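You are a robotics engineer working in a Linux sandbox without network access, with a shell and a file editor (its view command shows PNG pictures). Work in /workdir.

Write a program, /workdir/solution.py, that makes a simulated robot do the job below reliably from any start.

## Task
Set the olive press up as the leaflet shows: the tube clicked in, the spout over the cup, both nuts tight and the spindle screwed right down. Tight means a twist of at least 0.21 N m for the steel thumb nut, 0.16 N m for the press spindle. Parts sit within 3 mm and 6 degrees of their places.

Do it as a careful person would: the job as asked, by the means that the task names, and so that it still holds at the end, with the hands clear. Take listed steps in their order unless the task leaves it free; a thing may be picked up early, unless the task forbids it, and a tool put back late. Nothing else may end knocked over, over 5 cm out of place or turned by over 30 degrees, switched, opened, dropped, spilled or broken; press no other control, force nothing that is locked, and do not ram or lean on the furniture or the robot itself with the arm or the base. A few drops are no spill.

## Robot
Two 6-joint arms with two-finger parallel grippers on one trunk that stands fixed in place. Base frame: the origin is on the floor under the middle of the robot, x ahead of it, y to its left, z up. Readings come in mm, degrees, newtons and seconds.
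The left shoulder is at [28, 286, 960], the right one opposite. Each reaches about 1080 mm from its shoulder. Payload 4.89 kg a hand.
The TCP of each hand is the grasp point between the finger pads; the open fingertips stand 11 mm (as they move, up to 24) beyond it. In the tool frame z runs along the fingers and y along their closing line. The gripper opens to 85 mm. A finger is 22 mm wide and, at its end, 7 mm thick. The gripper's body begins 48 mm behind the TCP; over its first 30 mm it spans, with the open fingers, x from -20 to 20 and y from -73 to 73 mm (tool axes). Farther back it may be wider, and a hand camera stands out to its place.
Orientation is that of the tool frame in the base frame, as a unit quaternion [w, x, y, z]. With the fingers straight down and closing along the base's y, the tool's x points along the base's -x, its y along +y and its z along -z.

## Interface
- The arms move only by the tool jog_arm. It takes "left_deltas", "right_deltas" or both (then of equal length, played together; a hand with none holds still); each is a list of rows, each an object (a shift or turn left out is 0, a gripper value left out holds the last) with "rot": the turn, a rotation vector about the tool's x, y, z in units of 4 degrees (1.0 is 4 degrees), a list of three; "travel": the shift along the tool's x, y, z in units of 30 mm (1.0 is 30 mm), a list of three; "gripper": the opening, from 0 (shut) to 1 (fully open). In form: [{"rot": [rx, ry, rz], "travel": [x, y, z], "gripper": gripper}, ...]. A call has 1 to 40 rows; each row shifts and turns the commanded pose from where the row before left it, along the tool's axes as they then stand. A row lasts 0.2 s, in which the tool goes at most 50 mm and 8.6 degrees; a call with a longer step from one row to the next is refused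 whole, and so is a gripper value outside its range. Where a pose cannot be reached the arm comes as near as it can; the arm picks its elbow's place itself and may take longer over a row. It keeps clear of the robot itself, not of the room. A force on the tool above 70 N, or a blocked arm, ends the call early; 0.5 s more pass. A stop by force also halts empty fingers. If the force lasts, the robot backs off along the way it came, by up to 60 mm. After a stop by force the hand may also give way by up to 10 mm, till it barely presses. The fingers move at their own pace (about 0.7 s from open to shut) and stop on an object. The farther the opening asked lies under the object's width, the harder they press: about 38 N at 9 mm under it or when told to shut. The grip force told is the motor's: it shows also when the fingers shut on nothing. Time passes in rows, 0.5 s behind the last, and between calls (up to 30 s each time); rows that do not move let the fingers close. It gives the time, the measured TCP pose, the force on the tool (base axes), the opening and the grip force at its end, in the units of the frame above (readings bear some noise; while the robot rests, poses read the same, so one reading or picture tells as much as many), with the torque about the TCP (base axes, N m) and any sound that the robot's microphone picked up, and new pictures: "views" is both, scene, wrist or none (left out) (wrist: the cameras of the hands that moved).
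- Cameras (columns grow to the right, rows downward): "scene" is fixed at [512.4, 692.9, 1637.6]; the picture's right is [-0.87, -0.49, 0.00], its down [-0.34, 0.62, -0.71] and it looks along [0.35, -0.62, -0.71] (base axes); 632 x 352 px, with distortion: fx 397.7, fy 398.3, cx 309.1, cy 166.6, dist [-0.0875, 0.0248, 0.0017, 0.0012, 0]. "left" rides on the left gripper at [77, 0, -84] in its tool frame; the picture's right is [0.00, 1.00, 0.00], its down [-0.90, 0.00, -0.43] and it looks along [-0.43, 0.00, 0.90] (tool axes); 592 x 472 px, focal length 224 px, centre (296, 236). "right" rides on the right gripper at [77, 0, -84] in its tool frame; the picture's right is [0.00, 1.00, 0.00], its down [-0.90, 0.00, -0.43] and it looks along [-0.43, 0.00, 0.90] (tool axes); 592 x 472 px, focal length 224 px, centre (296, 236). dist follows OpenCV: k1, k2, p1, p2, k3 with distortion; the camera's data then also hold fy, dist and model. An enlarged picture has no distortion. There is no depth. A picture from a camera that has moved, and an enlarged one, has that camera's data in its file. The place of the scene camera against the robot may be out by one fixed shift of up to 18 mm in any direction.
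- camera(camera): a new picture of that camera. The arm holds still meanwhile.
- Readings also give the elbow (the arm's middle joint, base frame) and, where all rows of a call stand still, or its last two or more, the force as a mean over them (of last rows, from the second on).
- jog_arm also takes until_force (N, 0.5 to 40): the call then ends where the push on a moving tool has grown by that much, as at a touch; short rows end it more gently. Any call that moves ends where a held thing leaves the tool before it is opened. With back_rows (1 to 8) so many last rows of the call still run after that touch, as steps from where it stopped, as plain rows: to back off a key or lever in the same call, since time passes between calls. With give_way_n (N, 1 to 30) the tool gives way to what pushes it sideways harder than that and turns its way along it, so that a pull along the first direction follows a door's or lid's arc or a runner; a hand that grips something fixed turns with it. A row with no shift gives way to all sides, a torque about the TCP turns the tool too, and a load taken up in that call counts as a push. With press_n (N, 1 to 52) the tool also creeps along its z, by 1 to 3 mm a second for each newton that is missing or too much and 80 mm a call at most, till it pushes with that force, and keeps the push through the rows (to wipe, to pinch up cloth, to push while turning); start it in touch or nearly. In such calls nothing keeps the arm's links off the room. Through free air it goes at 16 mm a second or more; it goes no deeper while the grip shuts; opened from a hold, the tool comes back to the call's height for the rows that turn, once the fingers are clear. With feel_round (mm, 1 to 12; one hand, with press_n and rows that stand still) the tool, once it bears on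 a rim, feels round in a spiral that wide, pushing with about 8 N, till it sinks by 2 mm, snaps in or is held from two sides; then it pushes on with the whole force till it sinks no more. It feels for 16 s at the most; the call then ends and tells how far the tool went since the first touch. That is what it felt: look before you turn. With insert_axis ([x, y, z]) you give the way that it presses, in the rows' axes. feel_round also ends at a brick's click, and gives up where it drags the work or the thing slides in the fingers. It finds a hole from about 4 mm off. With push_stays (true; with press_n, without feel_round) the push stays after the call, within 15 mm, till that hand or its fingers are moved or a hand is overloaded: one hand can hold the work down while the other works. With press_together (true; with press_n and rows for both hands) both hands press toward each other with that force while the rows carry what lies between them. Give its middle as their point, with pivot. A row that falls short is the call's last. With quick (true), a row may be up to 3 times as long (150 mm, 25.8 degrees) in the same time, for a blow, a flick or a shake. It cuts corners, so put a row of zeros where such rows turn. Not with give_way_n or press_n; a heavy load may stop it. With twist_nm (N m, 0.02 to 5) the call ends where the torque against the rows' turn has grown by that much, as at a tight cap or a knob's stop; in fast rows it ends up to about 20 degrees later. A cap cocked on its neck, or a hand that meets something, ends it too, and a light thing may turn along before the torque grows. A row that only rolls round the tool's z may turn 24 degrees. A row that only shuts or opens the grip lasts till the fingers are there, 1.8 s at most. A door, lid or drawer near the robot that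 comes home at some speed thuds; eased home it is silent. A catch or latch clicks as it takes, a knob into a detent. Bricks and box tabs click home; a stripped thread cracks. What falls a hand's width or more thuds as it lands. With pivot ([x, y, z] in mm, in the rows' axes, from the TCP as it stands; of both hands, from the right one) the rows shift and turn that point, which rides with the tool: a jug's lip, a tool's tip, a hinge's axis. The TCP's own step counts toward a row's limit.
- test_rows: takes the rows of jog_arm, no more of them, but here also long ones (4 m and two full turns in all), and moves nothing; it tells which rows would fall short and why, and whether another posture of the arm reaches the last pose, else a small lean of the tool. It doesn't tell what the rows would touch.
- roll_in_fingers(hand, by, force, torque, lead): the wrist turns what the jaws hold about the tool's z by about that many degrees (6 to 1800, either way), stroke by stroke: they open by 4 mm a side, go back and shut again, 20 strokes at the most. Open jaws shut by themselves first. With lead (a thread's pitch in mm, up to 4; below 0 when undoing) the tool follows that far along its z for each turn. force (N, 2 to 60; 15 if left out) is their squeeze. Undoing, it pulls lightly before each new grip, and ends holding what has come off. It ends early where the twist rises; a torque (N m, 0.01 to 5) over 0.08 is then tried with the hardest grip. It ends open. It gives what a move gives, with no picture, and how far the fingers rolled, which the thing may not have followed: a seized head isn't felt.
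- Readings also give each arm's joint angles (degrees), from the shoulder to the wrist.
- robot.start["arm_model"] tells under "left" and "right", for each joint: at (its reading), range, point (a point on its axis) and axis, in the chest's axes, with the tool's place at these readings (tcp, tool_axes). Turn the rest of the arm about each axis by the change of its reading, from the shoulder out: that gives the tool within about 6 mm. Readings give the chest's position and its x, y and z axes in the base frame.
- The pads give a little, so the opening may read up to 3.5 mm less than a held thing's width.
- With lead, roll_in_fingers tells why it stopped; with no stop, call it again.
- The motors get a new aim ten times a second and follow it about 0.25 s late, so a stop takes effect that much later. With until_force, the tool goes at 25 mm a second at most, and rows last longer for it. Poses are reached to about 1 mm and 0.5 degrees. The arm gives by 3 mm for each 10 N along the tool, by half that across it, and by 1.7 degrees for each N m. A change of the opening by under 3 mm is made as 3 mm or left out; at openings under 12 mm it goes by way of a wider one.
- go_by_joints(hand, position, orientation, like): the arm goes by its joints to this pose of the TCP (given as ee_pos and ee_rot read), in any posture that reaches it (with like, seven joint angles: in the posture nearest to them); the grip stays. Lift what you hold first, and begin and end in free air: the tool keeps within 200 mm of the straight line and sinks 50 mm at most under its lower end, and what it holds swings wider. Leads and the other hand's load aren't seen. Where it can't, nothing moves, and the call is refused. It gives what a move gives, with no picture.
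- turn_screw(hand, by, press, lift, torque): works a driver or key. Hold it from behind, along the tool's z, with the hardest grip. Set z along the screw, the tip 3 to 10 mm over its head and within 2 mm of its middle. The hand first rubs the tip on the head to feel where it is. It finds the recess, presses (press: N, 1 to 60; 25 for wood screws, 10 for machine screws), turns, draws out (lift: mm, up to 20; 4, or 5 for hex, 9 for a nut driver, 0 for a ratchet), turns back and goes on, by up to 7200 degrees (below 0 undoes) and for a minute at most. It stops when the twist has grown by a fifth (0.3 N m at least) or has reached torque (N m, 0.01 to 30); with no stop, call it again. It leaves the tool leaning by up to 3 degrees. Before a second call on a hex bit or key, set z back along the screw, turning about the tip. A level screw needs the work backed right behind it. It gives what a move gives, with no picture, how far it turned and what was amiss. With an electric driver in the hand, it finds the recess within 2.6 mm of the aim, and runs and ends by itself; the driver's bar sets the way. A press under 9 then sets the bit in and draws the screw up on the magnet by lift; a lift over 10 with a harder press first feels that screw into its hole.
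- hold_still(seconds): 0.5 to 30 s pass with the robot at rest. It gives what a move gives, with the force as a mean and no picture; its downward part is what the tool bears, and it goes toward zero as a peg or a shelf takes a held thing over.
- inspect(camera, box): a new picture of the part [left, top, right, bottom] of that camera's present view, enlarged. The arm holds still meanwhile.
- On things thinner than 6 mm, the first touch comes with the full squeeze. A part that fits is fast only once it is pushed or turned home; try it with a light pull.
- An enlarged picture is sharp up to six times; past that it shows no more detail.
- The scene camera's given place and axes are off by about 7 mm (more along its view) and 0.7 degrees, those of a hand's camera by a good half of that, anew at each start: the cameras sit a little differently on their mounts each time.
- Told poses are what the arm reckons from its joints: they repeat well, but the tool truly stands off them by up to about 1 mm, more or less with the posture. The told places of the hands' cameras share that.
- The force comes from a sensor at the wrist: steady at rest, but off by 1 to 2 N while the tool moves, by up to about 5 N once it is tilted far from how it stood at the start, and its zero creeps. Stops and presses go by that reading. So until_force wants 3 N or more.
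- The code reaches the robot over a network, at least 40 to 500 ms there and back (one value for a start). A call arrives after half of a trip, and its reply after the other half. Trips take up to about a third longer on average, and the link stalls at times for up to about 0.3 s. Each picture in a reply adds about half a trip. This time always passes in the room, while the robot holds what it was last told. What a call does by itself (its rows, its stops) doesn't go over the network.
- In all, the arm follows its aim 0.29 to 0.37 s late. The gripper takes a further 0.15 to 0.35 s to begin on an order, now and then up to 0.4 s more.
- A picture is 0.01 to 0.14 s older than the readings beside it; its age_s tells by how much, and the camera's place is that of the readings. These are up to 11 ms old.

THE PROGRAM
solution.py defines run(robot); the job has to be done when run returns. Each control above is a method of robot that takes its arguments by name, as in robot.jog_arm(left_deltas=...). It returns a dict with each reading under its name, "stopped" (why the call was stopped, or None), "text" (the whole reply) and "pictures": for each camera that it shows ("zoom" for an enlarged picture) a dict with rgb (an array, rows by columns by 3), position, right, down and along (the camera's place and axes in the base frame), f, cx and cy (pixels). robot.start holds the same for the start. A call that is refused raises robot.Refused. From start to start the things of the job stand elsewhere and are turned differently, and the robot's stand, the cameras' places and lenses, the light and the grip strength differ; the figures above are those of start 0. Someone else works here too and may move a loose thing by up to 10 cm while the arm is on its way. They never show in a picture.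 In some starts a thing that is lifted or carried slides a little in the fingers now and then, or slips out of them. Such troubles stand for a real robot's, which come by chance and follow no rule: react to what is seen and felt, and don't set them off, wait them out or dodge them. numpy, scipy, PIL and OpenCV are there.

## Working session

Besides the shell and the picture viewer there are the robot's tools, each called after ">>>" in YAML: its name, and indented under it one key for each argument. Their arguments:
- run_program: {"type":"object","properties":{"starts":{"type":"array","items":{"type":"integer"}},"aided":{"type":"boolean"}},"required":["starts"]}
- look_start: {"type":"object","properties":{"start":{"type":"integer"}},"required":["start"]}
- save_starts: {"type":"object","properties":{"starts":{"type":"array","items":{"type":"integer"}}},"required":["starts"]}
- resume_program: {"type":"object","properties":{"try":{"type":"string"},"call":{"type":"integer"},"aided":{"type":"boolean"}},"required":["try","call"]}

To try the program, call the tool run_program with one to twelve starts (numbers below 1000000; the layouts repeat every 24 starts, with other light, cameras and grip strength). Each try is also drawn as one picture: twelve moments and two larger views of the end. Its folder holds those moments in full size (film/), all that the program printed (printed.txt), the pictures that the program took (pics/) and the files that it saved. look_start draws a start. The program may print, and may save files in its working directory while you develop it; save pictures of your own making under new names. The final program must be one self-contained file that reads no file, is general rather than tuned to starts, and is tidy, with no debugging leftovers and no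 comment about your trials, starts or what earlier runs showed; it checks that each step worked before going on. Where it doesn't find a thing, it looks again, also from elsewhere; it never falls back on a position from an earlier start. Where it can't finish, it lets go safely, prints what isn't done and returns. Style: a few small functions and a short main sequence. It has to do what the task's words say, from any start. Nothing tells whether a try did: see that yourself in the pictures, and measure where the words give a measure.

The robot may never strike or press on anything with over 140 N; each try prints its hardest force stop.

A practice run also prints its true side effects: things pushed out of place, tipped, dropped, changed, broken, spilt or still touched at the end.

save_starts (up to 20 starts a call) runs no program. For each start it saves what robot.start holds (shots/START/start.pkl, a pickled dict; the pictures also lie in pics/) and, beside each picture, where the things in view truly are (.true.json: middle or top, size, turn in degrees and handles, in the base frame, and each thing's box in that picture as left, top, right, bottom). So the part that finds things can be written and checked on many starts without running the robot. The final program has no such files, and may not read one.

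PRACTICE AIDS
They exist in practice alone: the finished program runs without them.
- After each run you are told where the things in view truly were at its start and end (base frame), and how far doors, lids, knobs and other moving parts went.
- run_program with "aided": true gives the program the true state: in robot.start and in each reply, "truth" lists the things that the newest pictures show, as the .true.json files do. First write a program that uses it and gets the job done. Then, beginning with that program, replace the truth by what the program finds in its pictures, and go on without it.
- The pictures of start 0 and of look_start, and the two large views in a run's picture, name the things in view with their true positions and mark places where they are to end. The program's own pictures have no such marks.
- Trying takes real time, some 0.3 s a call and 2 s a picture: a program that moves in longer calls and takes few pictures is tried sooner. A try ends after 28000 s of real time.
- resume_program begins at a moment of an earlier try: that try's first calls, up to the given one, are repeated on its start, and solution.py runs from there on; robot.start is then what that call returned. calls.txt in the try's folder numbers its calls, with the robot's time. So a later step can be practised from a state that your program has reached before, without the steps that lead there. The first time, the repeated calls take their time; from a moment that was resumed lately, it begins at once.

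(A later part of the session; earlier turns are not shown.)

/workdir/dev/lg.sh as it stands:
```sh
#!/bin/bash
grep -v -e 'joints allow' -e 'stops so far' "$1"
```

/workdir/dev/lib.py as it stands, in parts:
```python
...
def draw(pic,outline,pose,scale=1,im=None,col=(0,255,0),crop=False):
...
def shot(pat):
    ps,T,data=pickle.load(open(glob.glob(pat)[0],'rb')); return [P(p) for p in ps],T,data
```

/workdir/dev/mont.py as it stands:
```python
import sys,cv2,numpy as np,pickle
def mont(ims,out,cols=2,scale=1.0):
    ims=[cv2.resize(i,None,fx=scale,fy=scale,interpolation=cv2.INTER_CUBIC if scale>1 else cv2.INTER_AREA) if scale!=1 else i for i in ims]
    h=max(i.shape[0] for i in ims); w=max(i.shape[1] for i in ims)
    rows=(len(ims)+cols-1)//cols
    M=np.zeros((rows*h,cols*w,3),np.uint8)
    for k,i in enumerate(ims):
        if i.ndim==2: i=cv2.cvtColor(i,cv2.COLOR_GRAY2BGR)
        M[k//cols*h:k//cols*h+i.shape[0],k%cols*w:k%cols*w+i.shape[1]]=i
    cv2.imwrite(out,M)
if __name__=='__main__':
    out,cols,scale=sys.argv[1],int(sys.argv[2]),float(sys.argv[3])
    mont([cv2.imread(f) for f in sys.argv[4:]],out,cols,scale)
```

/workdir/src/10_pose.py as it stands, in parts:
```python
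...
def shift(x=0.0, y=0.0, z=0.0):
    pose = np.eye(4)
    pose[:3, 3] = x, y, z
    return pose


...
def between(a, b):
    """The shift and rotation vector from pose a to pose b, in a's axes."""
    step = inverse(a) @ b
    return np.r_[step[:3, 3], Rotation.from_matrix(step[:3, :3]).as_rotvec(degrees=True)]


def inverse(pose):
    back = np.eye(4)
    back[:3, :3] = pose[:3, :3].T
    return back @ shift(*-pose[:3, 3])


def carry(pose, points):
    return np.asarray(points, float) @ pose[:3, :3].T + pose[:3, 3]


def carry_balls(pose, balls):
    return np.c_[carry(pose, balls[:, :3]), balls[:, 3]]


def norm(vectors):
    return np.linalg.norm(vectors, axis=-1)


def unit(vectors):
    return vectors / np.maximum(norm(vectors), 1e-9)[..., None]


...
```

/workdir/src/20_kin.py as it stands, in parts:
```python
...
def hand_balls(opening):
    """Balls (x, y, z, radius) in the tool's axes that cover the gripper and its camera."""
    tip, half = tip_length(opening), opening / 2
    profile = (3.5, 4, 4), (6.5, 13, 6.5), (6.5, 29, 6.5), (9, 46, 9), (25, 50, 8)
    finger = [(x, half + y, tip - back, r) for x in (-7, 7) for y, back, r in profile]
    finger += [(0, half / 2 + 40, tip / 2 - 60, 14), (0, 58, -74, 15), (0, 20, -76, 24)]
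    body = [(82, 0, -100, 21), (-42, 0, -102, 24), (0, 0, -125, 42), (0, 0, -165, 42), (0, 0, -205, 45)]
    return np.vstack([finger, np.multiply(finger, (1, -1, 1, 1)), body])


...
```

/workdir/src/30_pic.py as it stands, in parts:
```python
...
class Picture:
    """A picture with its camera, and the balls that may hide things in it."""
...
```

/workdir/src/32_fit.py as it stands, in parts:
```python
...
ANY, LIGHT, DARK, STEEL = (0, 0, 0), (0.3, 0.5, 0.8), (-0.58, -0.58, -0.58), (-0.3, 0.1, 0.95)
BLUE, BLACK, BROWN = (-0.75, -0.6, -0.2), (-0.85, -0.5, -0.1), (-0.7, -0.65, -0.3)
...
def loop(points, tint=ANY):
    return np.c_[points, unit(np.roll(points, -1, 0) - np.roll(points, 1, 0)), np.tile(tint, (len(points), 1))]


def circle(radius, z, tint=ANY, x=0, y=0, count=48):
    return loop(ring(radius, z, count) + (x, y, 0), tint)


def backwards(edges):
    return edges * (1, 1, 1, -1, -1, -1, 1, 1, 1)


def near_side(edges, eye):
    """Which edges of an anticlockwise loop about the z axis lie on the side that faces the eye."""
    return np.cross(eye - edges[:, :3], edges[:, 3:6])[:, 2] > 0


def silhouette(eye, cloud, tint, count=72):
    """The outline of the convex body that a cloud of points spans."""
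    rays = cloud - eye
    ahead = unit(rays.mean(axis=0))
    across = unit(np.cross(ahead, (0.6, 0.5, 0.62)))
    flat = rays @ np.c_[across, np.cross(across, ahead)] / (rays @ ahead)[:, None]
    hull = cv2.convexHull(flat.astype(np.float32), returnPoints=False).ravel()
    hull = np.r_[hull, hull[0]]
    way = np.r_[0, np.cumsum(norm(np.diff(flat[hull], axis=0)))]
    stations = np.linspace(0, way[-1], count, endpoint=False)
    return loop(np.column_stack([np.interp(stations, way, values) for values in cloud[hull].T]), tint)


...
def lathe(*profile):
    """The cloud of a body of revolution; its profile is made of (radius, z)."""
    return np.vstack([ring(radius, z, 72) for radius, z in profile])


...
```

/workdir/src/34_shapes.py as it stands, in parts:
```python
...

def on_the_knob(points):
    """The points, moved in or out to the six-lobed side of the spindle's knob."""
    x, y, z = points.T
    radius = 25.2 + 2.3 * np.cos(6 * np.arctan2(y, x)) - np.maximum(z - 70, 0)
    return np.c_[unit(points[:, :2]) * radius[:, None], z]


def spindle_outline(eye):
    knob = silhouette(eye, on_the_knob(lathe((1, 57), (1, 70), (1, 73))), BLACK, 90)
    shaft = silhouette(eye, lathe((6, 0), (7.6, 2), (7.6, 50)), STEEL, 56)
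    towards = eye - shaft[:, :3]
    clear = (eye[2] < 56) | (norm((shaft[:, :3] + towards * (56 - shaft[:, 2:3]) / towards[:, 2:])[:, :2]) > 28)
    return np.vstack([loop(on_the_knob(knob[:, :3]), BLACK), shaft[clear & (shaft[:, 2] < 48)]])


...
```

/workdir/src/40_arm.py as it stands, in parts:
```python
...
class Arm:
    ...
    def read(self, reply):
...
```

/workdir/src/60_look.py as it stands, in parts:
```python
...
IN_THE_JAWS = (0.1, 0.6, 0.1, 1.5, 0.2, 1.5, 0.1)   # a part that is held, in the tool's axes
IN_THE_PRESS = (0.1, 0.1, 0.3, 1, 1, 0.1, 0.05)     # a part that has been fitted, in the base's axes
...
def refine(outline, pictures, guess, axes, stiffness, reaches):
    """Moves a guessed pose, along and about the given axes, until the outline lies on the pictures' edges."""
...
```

```bash
cd /workdir
echo carries; cat runs/*/log.txt | grep -o '\] grip [a-z]*' | sort | uniq -c; echo slips; for f in runs/*/log.txt; do awk -v f=$f '/\] grip /{g=$0} /TEXT.*left the tool/{print f, substr(g,1,30), substr($0,1,60); getline; print "      ", $0}' $f; done; echo heard; cat runs/*/log.txt | grep -o 'heard.*' | cut -c1-70 | sed 's/[0-9.]\+/N/g' | sort | uniq -c; for s in 0 1 8 10 13; do grep -h -e '\] hold' runs/028_start$s/log.txt; done | awk '{$1="";$2="";print}' | sort -s -k2,2 | cut -c1-70 | grep -v -e 'hold mat'
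```

```text
carries
     10 ] grip beam
      9 ] grip block
     17 ] grip cup
      9 ] grip disc
     38 ] grip mat
     14 ] grip nut
     21 ] grip pan
      7 ] grip spindle
     18 ] grip tube
slips
runs/013_start0/log.txt [125 311s] grip tube 21.90 37. [126 313s]    TEXT stopped in row 4 (left hand): the held th
       [126 313s] TROUBLE the left arm did not get through (stopped in row 4 (left hand): the held thing left the tool; the commanded pose is now the measured one)
runs/014_start1/log.txt [106 251s] grip tube 21.60 45. [109 258s]    TEXT stopped in row 15 (left hand): the held t
       [109 258s] TROUBLE the left arm did not get through (stopped in row 15 (left hand): the held thing left the tool; the commanded pose is now the measured one)
runs/024_start0/log.txt [398 881s] grip beam 40.00 37. [399 883s]    TEXT stopped in row 4 (left hand): the held th
       [399 883s]    at [798.1 395.3 811.5] [0.4, 0.4, 1.3] 28.10
runs/024_start13/log.txt [113 271s] grip tube 21.60 37. [117 287s]    TEXT stopped in row 16 (left hand): the held t
       [117 287s]    at [856.4 -47.3 906. ] [0.0, -0.4, 0.4] 10.50
runs/025_start1/log.txt [414 911s] grip nut 29.50 45.1 [415 912s]    TEXT stopped in row 4 (right hand): the held t
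       [415 912s]    at [ 748.3 -357.6  812.2] [-0.6, 1.2, -0.6] 18.00
runs/025_start1/log.txt [432 940s] grip nut 29.90 45.0 [543 1120s]    TEXT stopped in row 1 (right hand): the held 
       [543 1120s]    at [ 857.  -164.9  973.5] [-0.7, -1.2, 1.3] 18.70
runs/027_start1/log.txt [584 1235s] grip spindle 55.10 [603 1267s]    TEXT stopped in row 1 (right hand): the held 
       [603 1267s]    at [ 869.   -57.1 1002.6] [-0.7, -0.5, 1.2] 43.60
runs/027_start1/log.txt [584 1235s] grip spindle 55.10 [615 1292s]    TEXT stopped in row 1 (right hand): the held 
       [615 1292s]    at [ 868.6  -57.6 1002.4] [-1.5, -0.8, 1.0] 43.60
runs/027_start1/log.txt [584 1235s] grip spindle 55.10 [616 1293s]    TEXT stopped in row 1 (right hand): the held 
       [616 1293s]    at [ 868.4  -58.  1001.9] [-1.2, -0.7, 1.3] 43.60
runs/028_start2/log.txt [120 294s] grip tube 21.40 [ 1 [122 304s]    TEXT stopped in row 36 (left hand): the held t
       [122 304s]    at [ 856.7   56.2 1085.1] [-0.6, 3.1, -1.1] 9.80
heard
     12 heard: snap
      2 heard: thud
  hold beam [-1.27 -0.33 1.14 -0.08 0.18 -0.1 ] 0.76
  hold beam [ 0.47 0.93 -0.46 -0.15 0.22 -0.23] 0.75
  hold beam [ 1.77 0.3 -2.65 -0.37 0.47 -0.1 ] 0.71
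  hold beam [ 0.74 -0.23 -0.63 -0.31 0.15 0.09] 0.74
  hold beam [ 0.3 0.83 -0.63 0.15 -0.08 -0.15] 0.75
  hold block [ 1.01 0.36 -0.03 -0.09 -0.5 0.02] 0.66
  hold block [ 0.08 -1.39 -0.52 0.03 0.08 -0.01] 0.80
  hold block [ 0.12 0.37 -0.26 0.03 -0.14 -0.02] 0.88
  hold block [-0.55 0.79 -0.29 0.04 -0.61 -0.01] 0.80
  hold block [-0.7 -2.1 0.16 -0.04 0.02 0.01] 0.82
  hold cup [-0.06 -0.54 0.57 0.01 -1.05 0. ] 0.85
  hold cup [-0.05 -0.04 0.11 0.14 -1.05 -0. ] 0.84
  hold cup [ 0.24 0.35 -0.34 -0.11 0.36 0.02] 0.84
  hold cup [ 1.39 0.91 -1.12 0.05 -0.35 0. ] 0.84
  hold cup [-0.38 -0.76 0. -0.07 -0.89 0. ] 0.77
  hold disc [-1.59 0.41 2.2 0.29 -0. 0.2 ] 0.93
  hold disc [-0.97 0.15 1.06 0.37 -0. 0.04] 0.96
  hold disc [ 0.37 1.29 2.17 0.53 -0. -0.02] 0.90
  hold disc [ 1.11 0.44 2.91 0.23 0. -0.42] 0.82
  hold disc [-4.93 -1.43 1.79 -0.39 0. 0.07] 0.94
  hold nut [ 0.79 -0.07 -0.11 0.01 1.16 -0. ] 0.79
  hold nut [ 0.13 -0.37 -0.5 0.04 -2.04 -0.02] 0.75
  hold nut [ 1.16 -0.42 -0.28 -0.01 -0.53 0. ] 0.88
  hold nut [ 0.78 -0.82 -1.92 -0.02 2.33 0. ] 0.79
  hold nut [-0.62 0.1 0.72 0.01 -3.13 0.01] 0.90
  hold nut [-3.56 -0.53 4.03 0. -0.89 -0.01] 0.68
  hold nut [ 0.4 -0.14 -0.64 0.02 2.43 0. ] 0.74
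  hold nut [ 1.82 0.03 -1.88 -0. -4.95 -0.03] 0.80
  hold nut [-3.74 0.28 4.43 -0.02 1.65 0.02] 0.70
  hold nut [ 0.64 -0.1 -0.73 0. -0.18 -0. ] 0.71
  hold nut [ 0.08 0.1 0.21 -0.02 2.05 0.02] 0.74
  hold nut [-0.5 -0.44 0.9 -0.03 2.74 0.01] 0.69
  hold nut [-0.48 0.15 0.25 -0.03 0.89 0.01] 0.85
  hold nut [-1.91 0.69 2.04 -0.09 0.19 0.08] 0.84
  hold nut [-0.14 -0.1 0.15 -0.04 0.58 0.02] 0.82
  hold nut [-0.34 0.23 -0.19 -0.01 1.54 0. ] 0.82
  hold nut [-0.33 -1.36 0.62 -0.01 1.61 0.01] 0.79
  hold nut [ 0.51 -1.81 -0.93 -0.09 1.14 0.05] 0.92
  hold pan [12.21 0.57 0.37 0.06 -0.98 -6.74] 0.29
  hold pan [-3.18 0.5 2.46 -0.69 -2.05 4.82] 0.90
  hold pan [-0.31 0.7 0.36 -0.56 -0.4 1.86] 0.86
  hold pan [ 0.63 -1.95 0.91 0.77 0.49 4.53] 0.78
  hold pan [ 0.42 1.83 -0.08 -0.84 -0.33 1.37] 0.92
  hold pan [-0.05 -0.47 1.32 -0.75 -0.27 0.28] 0.91
  hold spindle [ 1.21 -0.03 -0.53 0.26 1.41 0.43] 0.70
  hold spindle [-0.07 0.68 -0.28 0.13 1.02 -0.32] 0.81
  hold spindle [-1.49 0.89 0.64 -3.08 -0.43 -2.28] 0.79
  hold spindle [ 0.65 0.02 -2.63 0.27 -0.25 -0.02] 0.78
  hold spindle [-1.92 1.01 1.52 -9.62 0.19 -6.05] 0.67
  hold tube [-0.72 0.57 0.78 0.02 2.93 -0.01] 0.59
  hold tube [-0.57 0.5 -0.68 0.03 0.22 -0.04] 0.69
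  hold tube [-0.12 -0.67 -1.04 0.11 2.46 -0.18] 0.74
  hold tube [ 0.66 0.79 -1.15 -0.07 0.18 0.1 ] 0.69
  hold tube [-1.56 0.03 0.39 -0.14 2.21 0.12] 0.61
```

```bash
cd /workdir && ls runs/028_start2/film | head -20; python3 dev/mont.py /tmp/m.png 2 1.0 runs/028_start0/f0090_hold_pan.jpg $(ls runs/028_start2/f*round.jpg | tail -2); dev/lg.sh runs/028_start0/log.txt | awk -F'[][ ]' '$2>71 && $2<125' | cut -c1-200
```

```text
00_0s.png
01_29s.png
02_58s.png
03_103s.png
04_167s.png
05_211s.png
06_248s.png
07_310s.png
08_406s.png
09_505s.png
10_593s.png
11_739s.png
[75 197s] round left beam [1029.  297.] 0.88; pan [830. 231.] 0.72; tube [692. 247.] 0.55; spindle [938. 612.] 0.17;
[76 197s] closer pan [843.51 231.57 740.  ] 0.92120296
[76 197s] plan pan True 91.91 [  0.  48.  78. 126.  90.  43.] [ 20.  61.  41. 102.  90.  70.]
[80 215s] seen pan [-0.   -0.01 -0.   -0.    0.    0.07] 0.7856732
[85 224s] grip pan 0.00 [ 0.4 -0.2  0.9]
[90 235s] hold pan [12.21  0.57  0.37  0.06 -0.98 -6.74] 0.29
[90 235s] TROUBLE the pan has shifted in the fingers [(888, 316, 752, -98, 0)]
[91 238s] aim off [-0.94 -0.66 -0.98  0.17 -0.03  0.06]
[97 252s]    down 9 [ 0.4 -0.1  8.9] [ 0.  -0.5  0.2]
[98 253s]    down 6 [ 0.2 -0.1  5.9] [ 0.9 -1.2  0.2]
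[99 254s]    down 3 [ 0.4 -0.1  2.8] [ 0.4 -0.9 -0.1]
[100 256s]    down 0 [ 0.2 -0.2 -0. ] [ 0.6 -1.7  0.7]
[101 257s]    down -3 [ 0.2 -0.2 -3.1] [ 0.7 -1.1  0.7]
[102 258s]    down -6 [ 0.3 -0.1 -6.2] [ 1.3 -0.8  1.8]
[103 260s]    down -9 [ 0.9 -1.  -7.7] [-0.7  0.5  3.7]
[104 261s]    down -12 [ 0.9 -1.  -7.8] [-1.7  0.5  8.8]
[105 262s] lower [ 0.9 -1.  -7.7] [-1.7  0.5  8.8] [ 0.53 -0.95]
[113 275s] round left beam [1029.  297.] 0.90; pan [888. 315.] 0.82; tube [691. 247.] 0.48; spindle [935. 612.] 0.19;
[114 275s] closer pan [901.26 313.3  740.  ] 0.9077617
[114 275s] plan pan True 92.15 [ -6.  54.  66. 120.  90.  37.] [ 20.  61.  41. 102.  90.  70.]
[118 294s] seen pan [ 0.64  0.03  0.   -0.    0.   -0.53] 0.7179963
[121 299s] grip pan 4.10 [1.1 0.  1.1]
```

```bash
cd /workdir && grep TROUBLE runs/028_start2/log.txt | cut -c1-300 | head -3; grep -h 'grip disc' runs/028*/log.txt; python3 - <<'E'
import cv2,glob
f=sorted(glob.glob('/workdir/runs/028_start2/f*round.jpg'))
print(f[-8:])
ims=[cv2.imread(x) for x in f[-6:]]
import sys; sys.path.insert(0,'/workdir/dev')
from mont import mont
mont(ims,'/tmp/m.png',3,0.8)
E
```

```text
[122 304s] TROUBLE the left arm did not get through (stopped in row 36 (left hand): the held thing left the tool; the commanded pose is now the measured one) [(870, 99, 836, -177, 68)]
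[147 382s] TROUBLE the tube was not found [(870, 99, 836, -177, 68)]
[171 470s] TROUBLE the tube was not found [(870, 99, 836, -177, 68)]
[304 645s] grip disc 4.10 [0.2 0.3 0.5]
[260 572s] grip disc 4.00 [-0.9  0.8  0.2]
[290 605s] grip disc 4.00 [ 0.6 -0.5  1.3]
[269 571s] grip disc 4.00 [-0.7  1.4  0.7]
[272 573s] grip disc 4.00 [ 1.7 -2.1 -1.6]
['/workdir/runs/028_start2/f0216_round.jpg', '/workdir/runs/028_start2/f0220_round.jpg', '/workdir/runs/028_start2/f0224_round.jpg', '/workdir/runs/028_start2/f0229_round.jpg', '/workdir/runs/028_start2/f0233_round.jpg', '/workdir/runs/028_start2/f0237_round.jpg', '/workdir/runs/028_start2/f0241_round.jpg', '/workdir/runs/028_start2/f0245_round.jpg']
```

View /tmp/m.png

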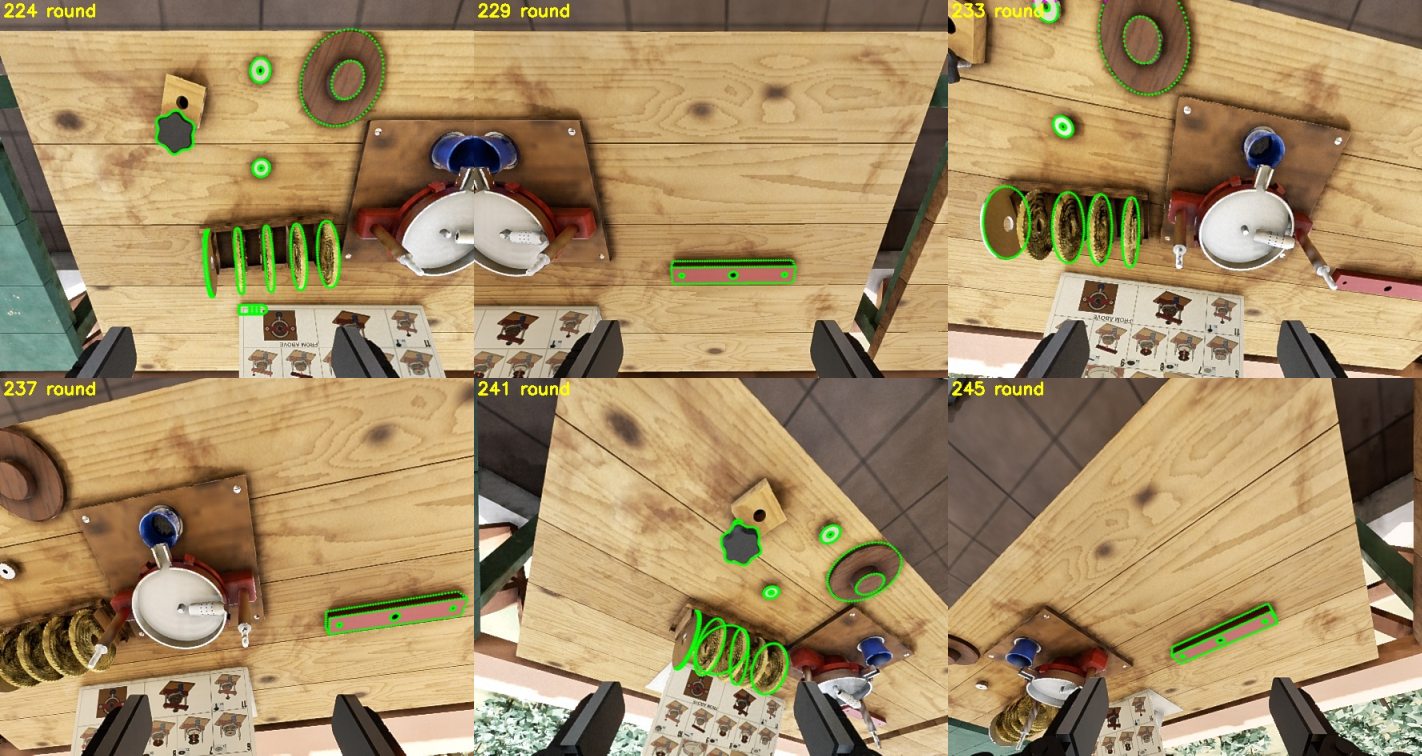

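```bash
cd /workdir && cp -r src old/src_ctx5a && cat dev/lib.py && python3 - <<'E'
import re
p='/workdir/src/34_shapes.py'; s=open(p).read()
s=s.replace('''def on_the_knob(points):''','''def nut_body(eye):
    """Its whole outline, which holds from any side."""
    body, collar = silhouette(eye, lathe((14, 5), (14.8, 6), (14.8, 16), (14, 17)), ANY, 48), circle(8.5, 0, count=36)
    if eye[2] < 0:
        return np.vstack([body, collar, backwards(circle(4.1, 0, DARK, count=16))])
    top = [circle(14, 17, count=32), circle(4.1, 17, DARK, count=16)] if eye[2] > 30 else []
    return np.vstack([body, collar[near_side(collar, eye) & clear_of(collar, eye, 14, 5)], *top])


def on_the_knob(points):''')
s=s.replace('''    towards = eye - shaft[:, :3]
    clear = (eye[2] < 56) | (norm((shaft[:, :3] + towards * (56 - shaft[:, 2:3]) / towards[:, 2:])[:, :2]) > 28)
    return np.vstack([loop(on_the_knob(knob[:, :3]), BLACK), shaft[clear & (shaft[:, 2] < 48)]])''','''    return np.vstack([loop(on_the_knob(knob[:, :3]), BLACK), shaft[clear_of(shaft, eye, 28, 56) & (shaft[:, 2] < 48)]])''')
open(p,'w').write(s)
p='/workdir/src/32_fit.py'; s=open(p).read()
s=s.replace('''def silhouette(''','''def clear_of(edges, eye, radius, z):
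    """Which of the edges below a round plate about the z axis are not hidden by it."""
    towards = eye - edges[:, :3]
    return (eye[2] < z) | (norm((edges[:, :3] + towards * (z - edges[:, 2:3]) / towards[:, 2:])[:, :2]) > radius)


def silhouette(''')
open(p,'w').write(s)
E
cat > dev/h1.py <<'E'
exec(open('/workdir/dev/lib.py').read())
import glob, pickle
def pics(f):
    ps, Ts, data = pickle.load(open(f,'rb')); out=[]
    for d in ps:
        p = Picture.__new__(Picture); p.__dict__.update(d); p.rgb = p.rgb.astype(np.float32); out.append(p)
    return out, Ts, data
PRESS={0:(870,-50),1:(870,-50),8:(920,-50),10:(870,-100),13:(870,-50)}
ims=[]
for s in PRESS:
    for f in sorted(glob.glob(f'/workdir/runs/028_start{s}/f*_hold_nut.pkl')):
        P,Ts,(guesses,axes,press,tr)=pics(f)
        toworld=shift(*PRESS[s])@inverse(press)
        c=min((np.array(t['centre'],float) for t in tr if t['name'].endswith('nut')),key=lambda c:norm(c-axes[:3,3]))
        err=lambda T:carry(toworld@T,(0,0,8.5))-c
        pose,share=max((refine(nut_body,P,g,axes,IN_THE_JAWS,(6,5,3,2,1,1)) for g in guesses),key=lambda x:x[1])
        print(s,f[-18:-13],'prior',err(guesses[0]).round(1),'old',err(Ts[0]).round(1),'new',err(pose).round(1),round(share,2),between(guesses[0],pose)[3:].round(1))
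        ims.append(np.hstack([draw(p,[(nut_body,pose)]) for p in P]))
from mont import mont
mont(ims[4:12],'/tmp/m.png',2,0.6)
E
cd dev && python3 h1.py
```

```text
import glob,pickle,sys,json
sys.path.insert(0,'/workdir/dev')
from mont import mont
exec(''.join(open(f).read() for f in sorted(glob.glob('/workdir/src/*.py'))))
np.set_printoptions(suppress=True,precision=2,linewidth=170)
def P(d):
    p=Picture.__new__(Picture); p.__dict__.update(d); p.rgb=p.rgb.astype(np.float32); return p
def draw(pic,outline,pose,scale=1,im=None,col=(0,255,0),crop=False):
    if im is None: im=cv2.resize(pic.rgb[...,::-1].astype(np.uint8),None,fx=scale,fy=scale,interpolation=cv2.INTER_CUBIC)
    e=outline(carry(inverse(pose),pic.camera[:3,3])); X=carry(pose,e[:,:3]); s=pic.shows(X)
    U=(pic.project(X)+0.5)*scale-0.5
    for u,k in zip(U,s):
        cv2.circle(im,tuple(int(round(a*8)) for a in np.clip(u,-999,9999)),8,col if k else (255,0,255),-1,cv2.LINE_AA,3)
    if crop:
        a=np.maximum(U.min(0)-crop,0).astype(int); b=(U.max(0)+crop).astype(int); im=im[a[1]:b[1],a[0]:b[0]]
    return im
exec('def truth_poses'+open('/workdir/dev/harness.py').read().split('def truth_poses')[1].split('def new_cell')[0])
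def startpic(s,side):
    d=pickle.load(open(f'/workdir/shots/{s}/start.pkl','rb')); p=Picture(d['pictures'][side],np.eye(4),np.empty((0,4))); return p
def log(*a): print(*(f'{x:.2f}' if isinstance(x,float) else x for x in a))
_ST={}
exec('def load_state'+open('/workdir/dev/harness.py').read().split('def load_state')[1].split('def truth_poses')[0])
def state(p): return load_state(type('R',(),{})(),p)
def shot(pat):
    ps,T,data=pickle.load(open(glob.glob(pat)[0],'rb')); return [P(p) for p in ps],T,data
0 f0569 prior [-0.3  1.3 -0.5] old [-1.2  1.1 -0.7] new [-1.   1.1 -0.8] 0.85 [-0.   1.3  0.9]Traceback (most recent call last):
  File "/workdir/dev/h1.py", line 18, in <module>
    ims.append(np.hstack([draw(p,[(nut_body,pose)]) for p in P]))
                          ~~~~^^^^^^^^^^^^^^^^^^^^^
TypeError: draw() missing 1 required positional argument: 'pose'
```

```bash
cd /workdir/dev && sed -i 's/draw(p,\[(nut_body,pose)\])/draw(p,nut_body,pose)/' h1.py && python3 h1.py
```

```text
0 f0569 prior [-0.3  1.3 -0.5] old [-1.2  1.1 -0.7] new [-1.   1.1 -0.8] 0.85 [-0.   1.3  0.9]
0 f0584 prior [-1.7  0.8 -0.9] old [-1.7  0.4 -0.4] new [-0.9  0.5 -1. ] 0.82 [-0.  -0.5  1.6]
0 f0709 prior [-0.7  1.5 -0.4] old [-1.7  0.7 -0.5] new [-1.7  0.7 -0.6] 0.85 [-0.  -0.6 -4.3]
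1 f0493 prior [-0.7  0.9 -0. ] old [-2.1 -0.1  1.5] new [-0.3  0.1  0.4] 0.89 [-0.   1.1 -0.1]
1 f0506 prior [-2.2 -0.9  1.5] old [-1.2 -0.6  1.1] new [-1.3 -0.6  1. ] 0.9 [-0.1 -2.1  4.6]
1 f0633 prior [-0.1  0.9 -0.1] old [ 5.   2.1 -1.8] new [-0.9 -0.1  0.3] 0.79 [0.  1.4 1.9]
1 f0646 prior [ 5.7  2.1 -1.9] old [ 4.8  1.6 -1.9] new [ 4.6  1.6 -1.2] 0.81 [-0.  -1.  -0.6]
1 f0658 prior [ 4.5  0.7 -1.2] old [ 2.7  0.  -0. ] new [ 3.4  0.5 -0.5] 0.74 [-0.  -2.3 -0.3]
1 f0669 prior [ 2.3  0.3 -0.3] old [ 7.   2.3 -2.7] new [-0.6 -0.9  0.7] 0.82 [0.1 5.6 1.5]
1 f0681 prior [ 8.1  2.3 -2.4] old [ 7.3  1.9 -2.1] new [ 5.4  1.2 -1.3] 0.68 [0.  0.8 0.4]
1 f0692 prior [ 6.5  2.2 -2.8] old [ 6.2  2.2 -3.3] new [ 3.4  1.2 -1.8] 0.79 [-0.   1.6 -0.3]
1 f0742 prior [ 1.3  0.1 -0.6] old [ 2.  -0.1 -1.2] new [-0.1 -0.9 -0.2] 0.71 [-0.   2.2 -3.3]
8 f0493 prior [-1.  -1.  -0.2] old [-0.6 -0.7 -0.3] new [-0.3 -0.6 -0.4] 0.89 [-0.   2.1 -0.6]
8 f1027 prior [-1.4 -2.1  0.3] old [ 1.  -0.5 -0. ] new [ 0.9 -0.5 -0. ] 0.85 [ 0.1  0.2 -2.1]
10 f0519 prior [-0.4 -0.   0. ] old [-0.2 -0.1 -0.1] new [-0.4 -0.1 -0.1] 0.85 [0.  1.4 1.2]
10 f0647 prior [ 0.2 -0.1  0. ] old [0.2 0.2 0.3] new [ 1.2  0.6 -0.3] 0.87 [ 0.  -0.6 -3.7]
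13 f0488 prior [-0.3  0.9  0.6] old [ 0.3 -0.4  0.1] new [ 0.2 -0.4  0.1] 0.83 [0.  1.9 0.2]
13 f0613 prior [ 0.1  1.1 -0. ] old [-0.3 -0.9  0.5] new [ 0.5 -0.6  0.2] 0.84 [ 0.1  1.1 -0.3]
```

View /tmp/m.png

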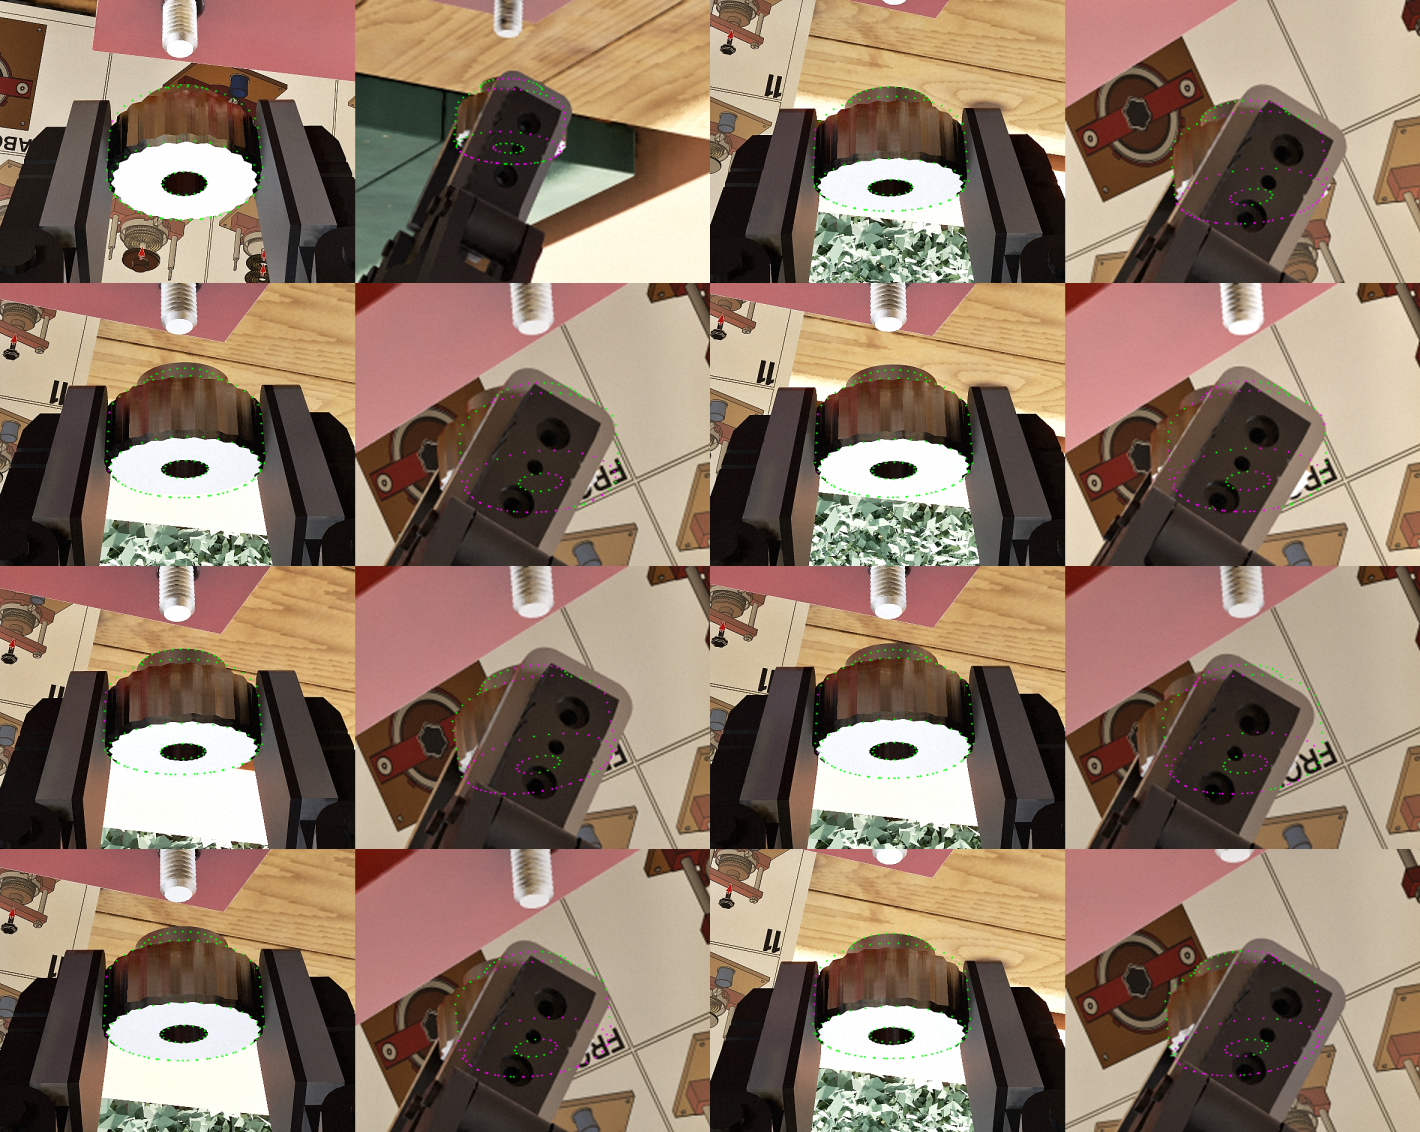

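```bash
cd /workdir/dev && cat > h2.py <<'E'
exec(open('/workdir/dev/lib.py').read())
fs=[f for s in (0,8,10,13) for f in sorted(glob.glob(f'/workdir/runs/028_start{s}/f*_hold_nut.pkl'))]
ims=[]
for f in [fs[0],fs[3],fs[5],glob.glob('/workdir/runs/028_start1/f0633_hold_nut.pkl')[0]]:
    Ps,Ts,(guesses,axes,press,tr)=shot(f)
    pose,share=refine(nut_body,Ps,guesses[0],axes,IN_THE_JAWS,(6,5,3,2,1,1))
    ims.append(draw(Ps[0],nut_body,pose,2,crop=30))
for f in sorted(glob.glob('/workdir/runs/028_start0/f*_seat_nut.pkl'))[::3]:
    Ps,Ts,(guesses,axes,press,tr)=shot(f)
    pose,share=refine(nut_body,Ps,guesses[0],axes,IN_THE_PRESS,(6,5,3,2,1,1)); print(between(guesses[0],pose),share)
    ims+= [draw(p,nut_body,pose,2,crop=30) for p in Ps]
ims=[cv2.resize(i,(450,int(450*i.shape[0]/i.shape[1]))) for i in ims]
mont(ims,'/tmp/m.png',4)
E
python3 h2.py
```

```text
[-0.11 -1.25 -0.46 -0.24 -0.02 -0.69] 0.8348214285714286
[-0.17 -0.31 -0.21  0.09  0.22  2.12] 0.8482142857142857
```

View /tmp/m.png

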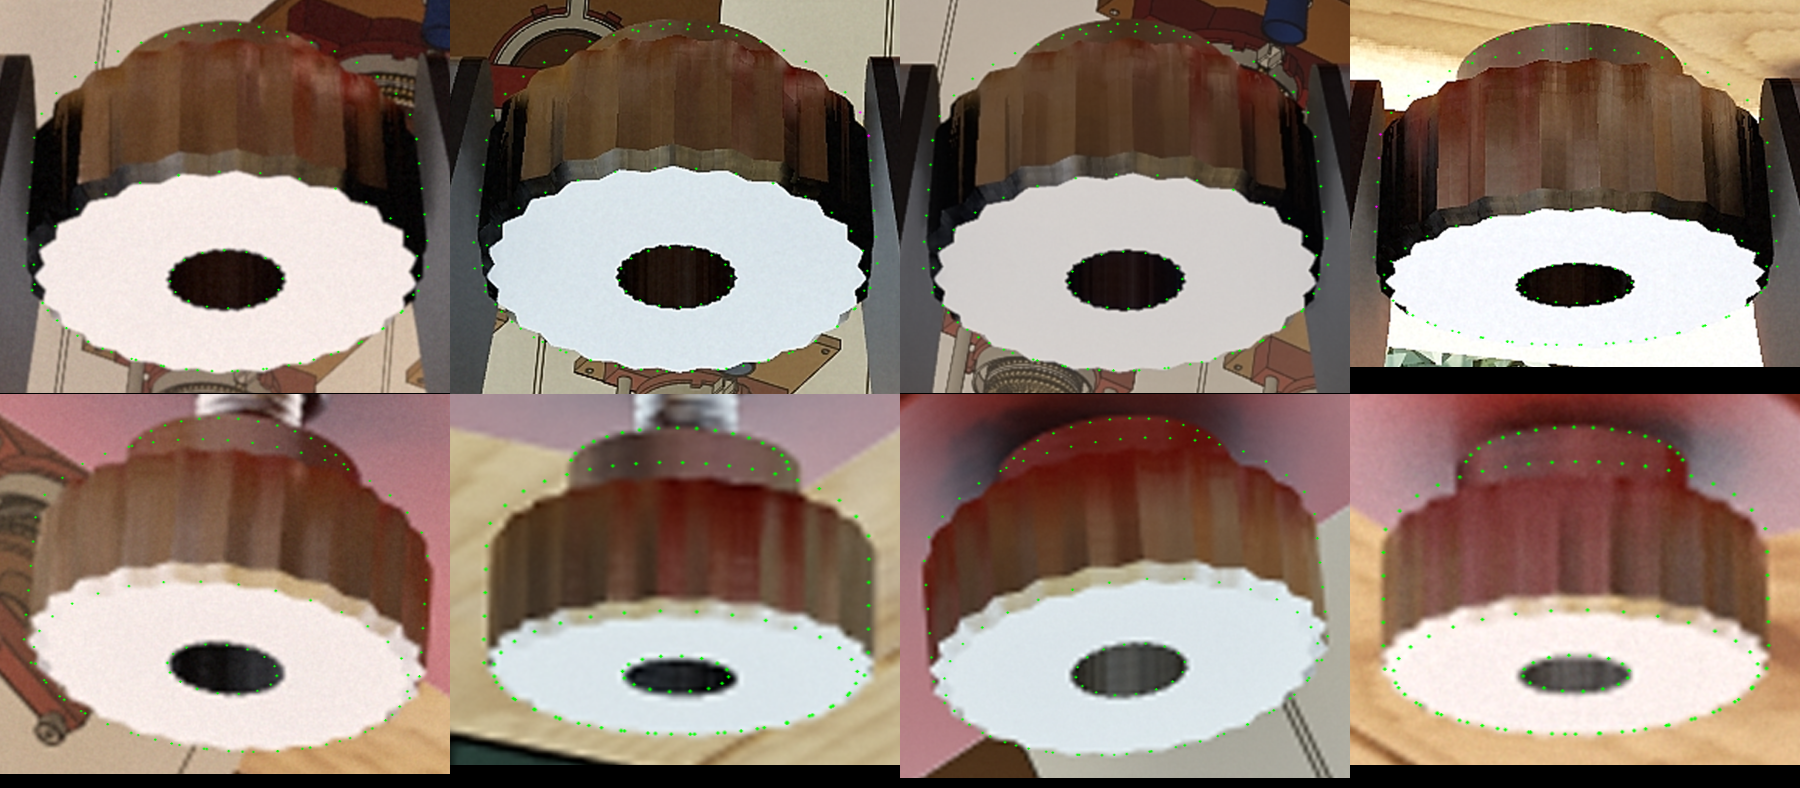

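```bash
cd /workdir && python3 - <<'E'
p='/workdir/src/34_shapes.py'; s=open(p).read()
s=s.replace("lathe((14, 5), (14.8, 6), (14.8, 16), (14, 17)), ANY, 48), circle(8.5, 0, count=36)","lathe((13.7, 6), (14.7, 7), (14.7, 16), (13.7, 17)), ANY, 48), circle(9, 0, count=36)")
s=s.replace("top = [circle(14, 17, count=32)","top = [circle(13.7, 17, count=32)").replace("clear_of(collar, eye, 14, 5)","clear_of(collar, eye, 14, 6.5)")
open(p,'w').write(s)
p='/workdir/src/20_kin.py'; s=open(p).read()
s=s.replace("profile = (3.5, 4, 4), (6.5, 13, 6.5), (6.5, 29, 6.5), (9, 46, 9), (25, 50, 8)","profile = (3.5, 4, 4), (6.5, 13, 6.5), (6.5, 22, 6.5), (6.5, 31, 6.5), (9, 46, 9), (25, 50, 8)")
s=s.replace("for x in (-7, 7) for y, back, r in profile]","for y, back, r in profile for x in ((-7, 0, 7) if r < 7 else (-7, 7))]")
open(p,'w').write(s)
E
cd dev; python3 - <<'E'
s=open('h1.py').read()
s=s.replace("        toworld=","        op=30; tool=axes@shift(z=-15)\n        P[0].hiders=np.vstack([carry_balls(tool,hand_balls(op)[:-5])]); P[1].hiders=P[0].hiders\n        toworld=")
s=s.replace("        pose,share=max(","        ray=unit(guesses[0][:3,3]-P[0].camera[:3,3]); guesses=[*guesses,*(shift(*(d*ray))@guesses[0] for d in (-5,5))]\n        pose,share=max(")
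open('h1.py','w').write(s)
E
python3 h1.py
```

```text
0 f0569 prior [-0.3  1.3 -0.5] old [-1.2  1.1 -0.7] new [-1.4  1.  -0.5] 0.91 [-0.  -0.3  2.3]
0 f0584 prior [-1.7  0.8 -0.9] old [-1.7  0.4 -0.4] new [-1.5  0.4 -0.6] 0.94 [-0.  -0.7 -0. ]
0 f0709 prior [-0.7  1.5 -0.4] old [-1.7  0.7 -0.5] new [-1.2  1.  -0.9] 0.94 [ 0.  -0.6 -0.2]
1 f0493 prior [-0.7  0.9 -0. ] old [-2.1 -0.1  1.5] new [-0.4  0.1  0.3] 0.99 [-0.  -1.3  0.1]
1 f0506 prior [-2.2 -0.9  1.5] old [-1.2 -0.6  1.1] new [-0.6 -0.5  0.6] 0.96 [ 0.  -2.2 -0.2]
1 f0633 prior [-0.1  0.9 -0.1] old [ 5.   2.1 -1.8] new [-0.6 -0.1  0.4] 0.84 [-0.1 -0.2  0.4]
1 f0646 prior [ 5.7  2.1 -1.9] old [ 4.8  1.6 -1.9] new [ 0.3 -0.2  0.5] 0.95 [-0.1  0.6 -1. ]
1 f0658 prior [ 4.5  0.7 -1.2] old [ 2.7  0.  -0. ] new [-0.2 -1.   0.9] 0.88 [-0.1 -4.1  0.9]
1 f0669 prior [ 2.3  0.3 -0.3] old [ 7.   2.3 -2.7] new [-0.5 -0.8  1. ] 0.88 [0.  3.  1.1]
1 f0681 prior [ 8.1  2.3 -2.4] old [ 7.3  1.9 -2.1] new [ 0.2 -0.9  1. ] 0.88 [-0.1  1.4 -1.1]
1 f0692 prior [ 6.5  2.2 -2.8] old [ 6.2  2.2 -3.3] new [-0.5 -0.3 -0. ] 1.0 [-0.   1.4  1.5]
1 f0742 prior [ 1.3  0.1 -0.6] old [ 2.  -0.1 -1.2] new [-0.  -0.8  0.2] 0.8 [-0.  -1.9  2.6]
8 f0493 prior [-1.  -1.  -0.2] old [-0.6 -0.7 -0.3] new [-0.7 -0.7 -0.2] 0.96 [0.  0.2 2.4]
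8 f1027 prior [-1.4 -2.1  0.3] old [ 1.  -0.5 -0. ] new [ 0.3 -0.6  0. ] 0.98 [ 0.1 -0.4  0.5]
10 f0519 prior [-0.4 -0.   0. ] old [-0.2 -0.1 -0.1] new [-0.2 -0.1 -0.2] 0.97 [-0.  -0.4  0.5]
10 f0647 prior [ 0.2 -0.1  0. ] old [0.2 0.2 0.3] new [0.1 0.2 0.3] 0.99 [ 0.  -0.9 -1.4]
13 f0488 prior [-0.3  0.9  0.6] old [ 0.3 -0.4  0.1] new [ 0.1 -0.5  0.3] 0.94 [-0.   0.6  0.2]
13 f0613 prior [ 0.1  1.1 -0. ] old [-0.3 -0.9  0.5] new [ 0.5 -0.7  0.2] 0.99 [ 0.1 -0.2  0.3]
```

```bash
cd /workdir && python3 dev/mont.py /tmp/m.png 2 0.62 runs/028_start13/f*_seat_mat.jpg runs/028_start13/f*_seat_tube.jpg runs/028_start13/f*_seat_block.jpg
```

```text
(no output)
```

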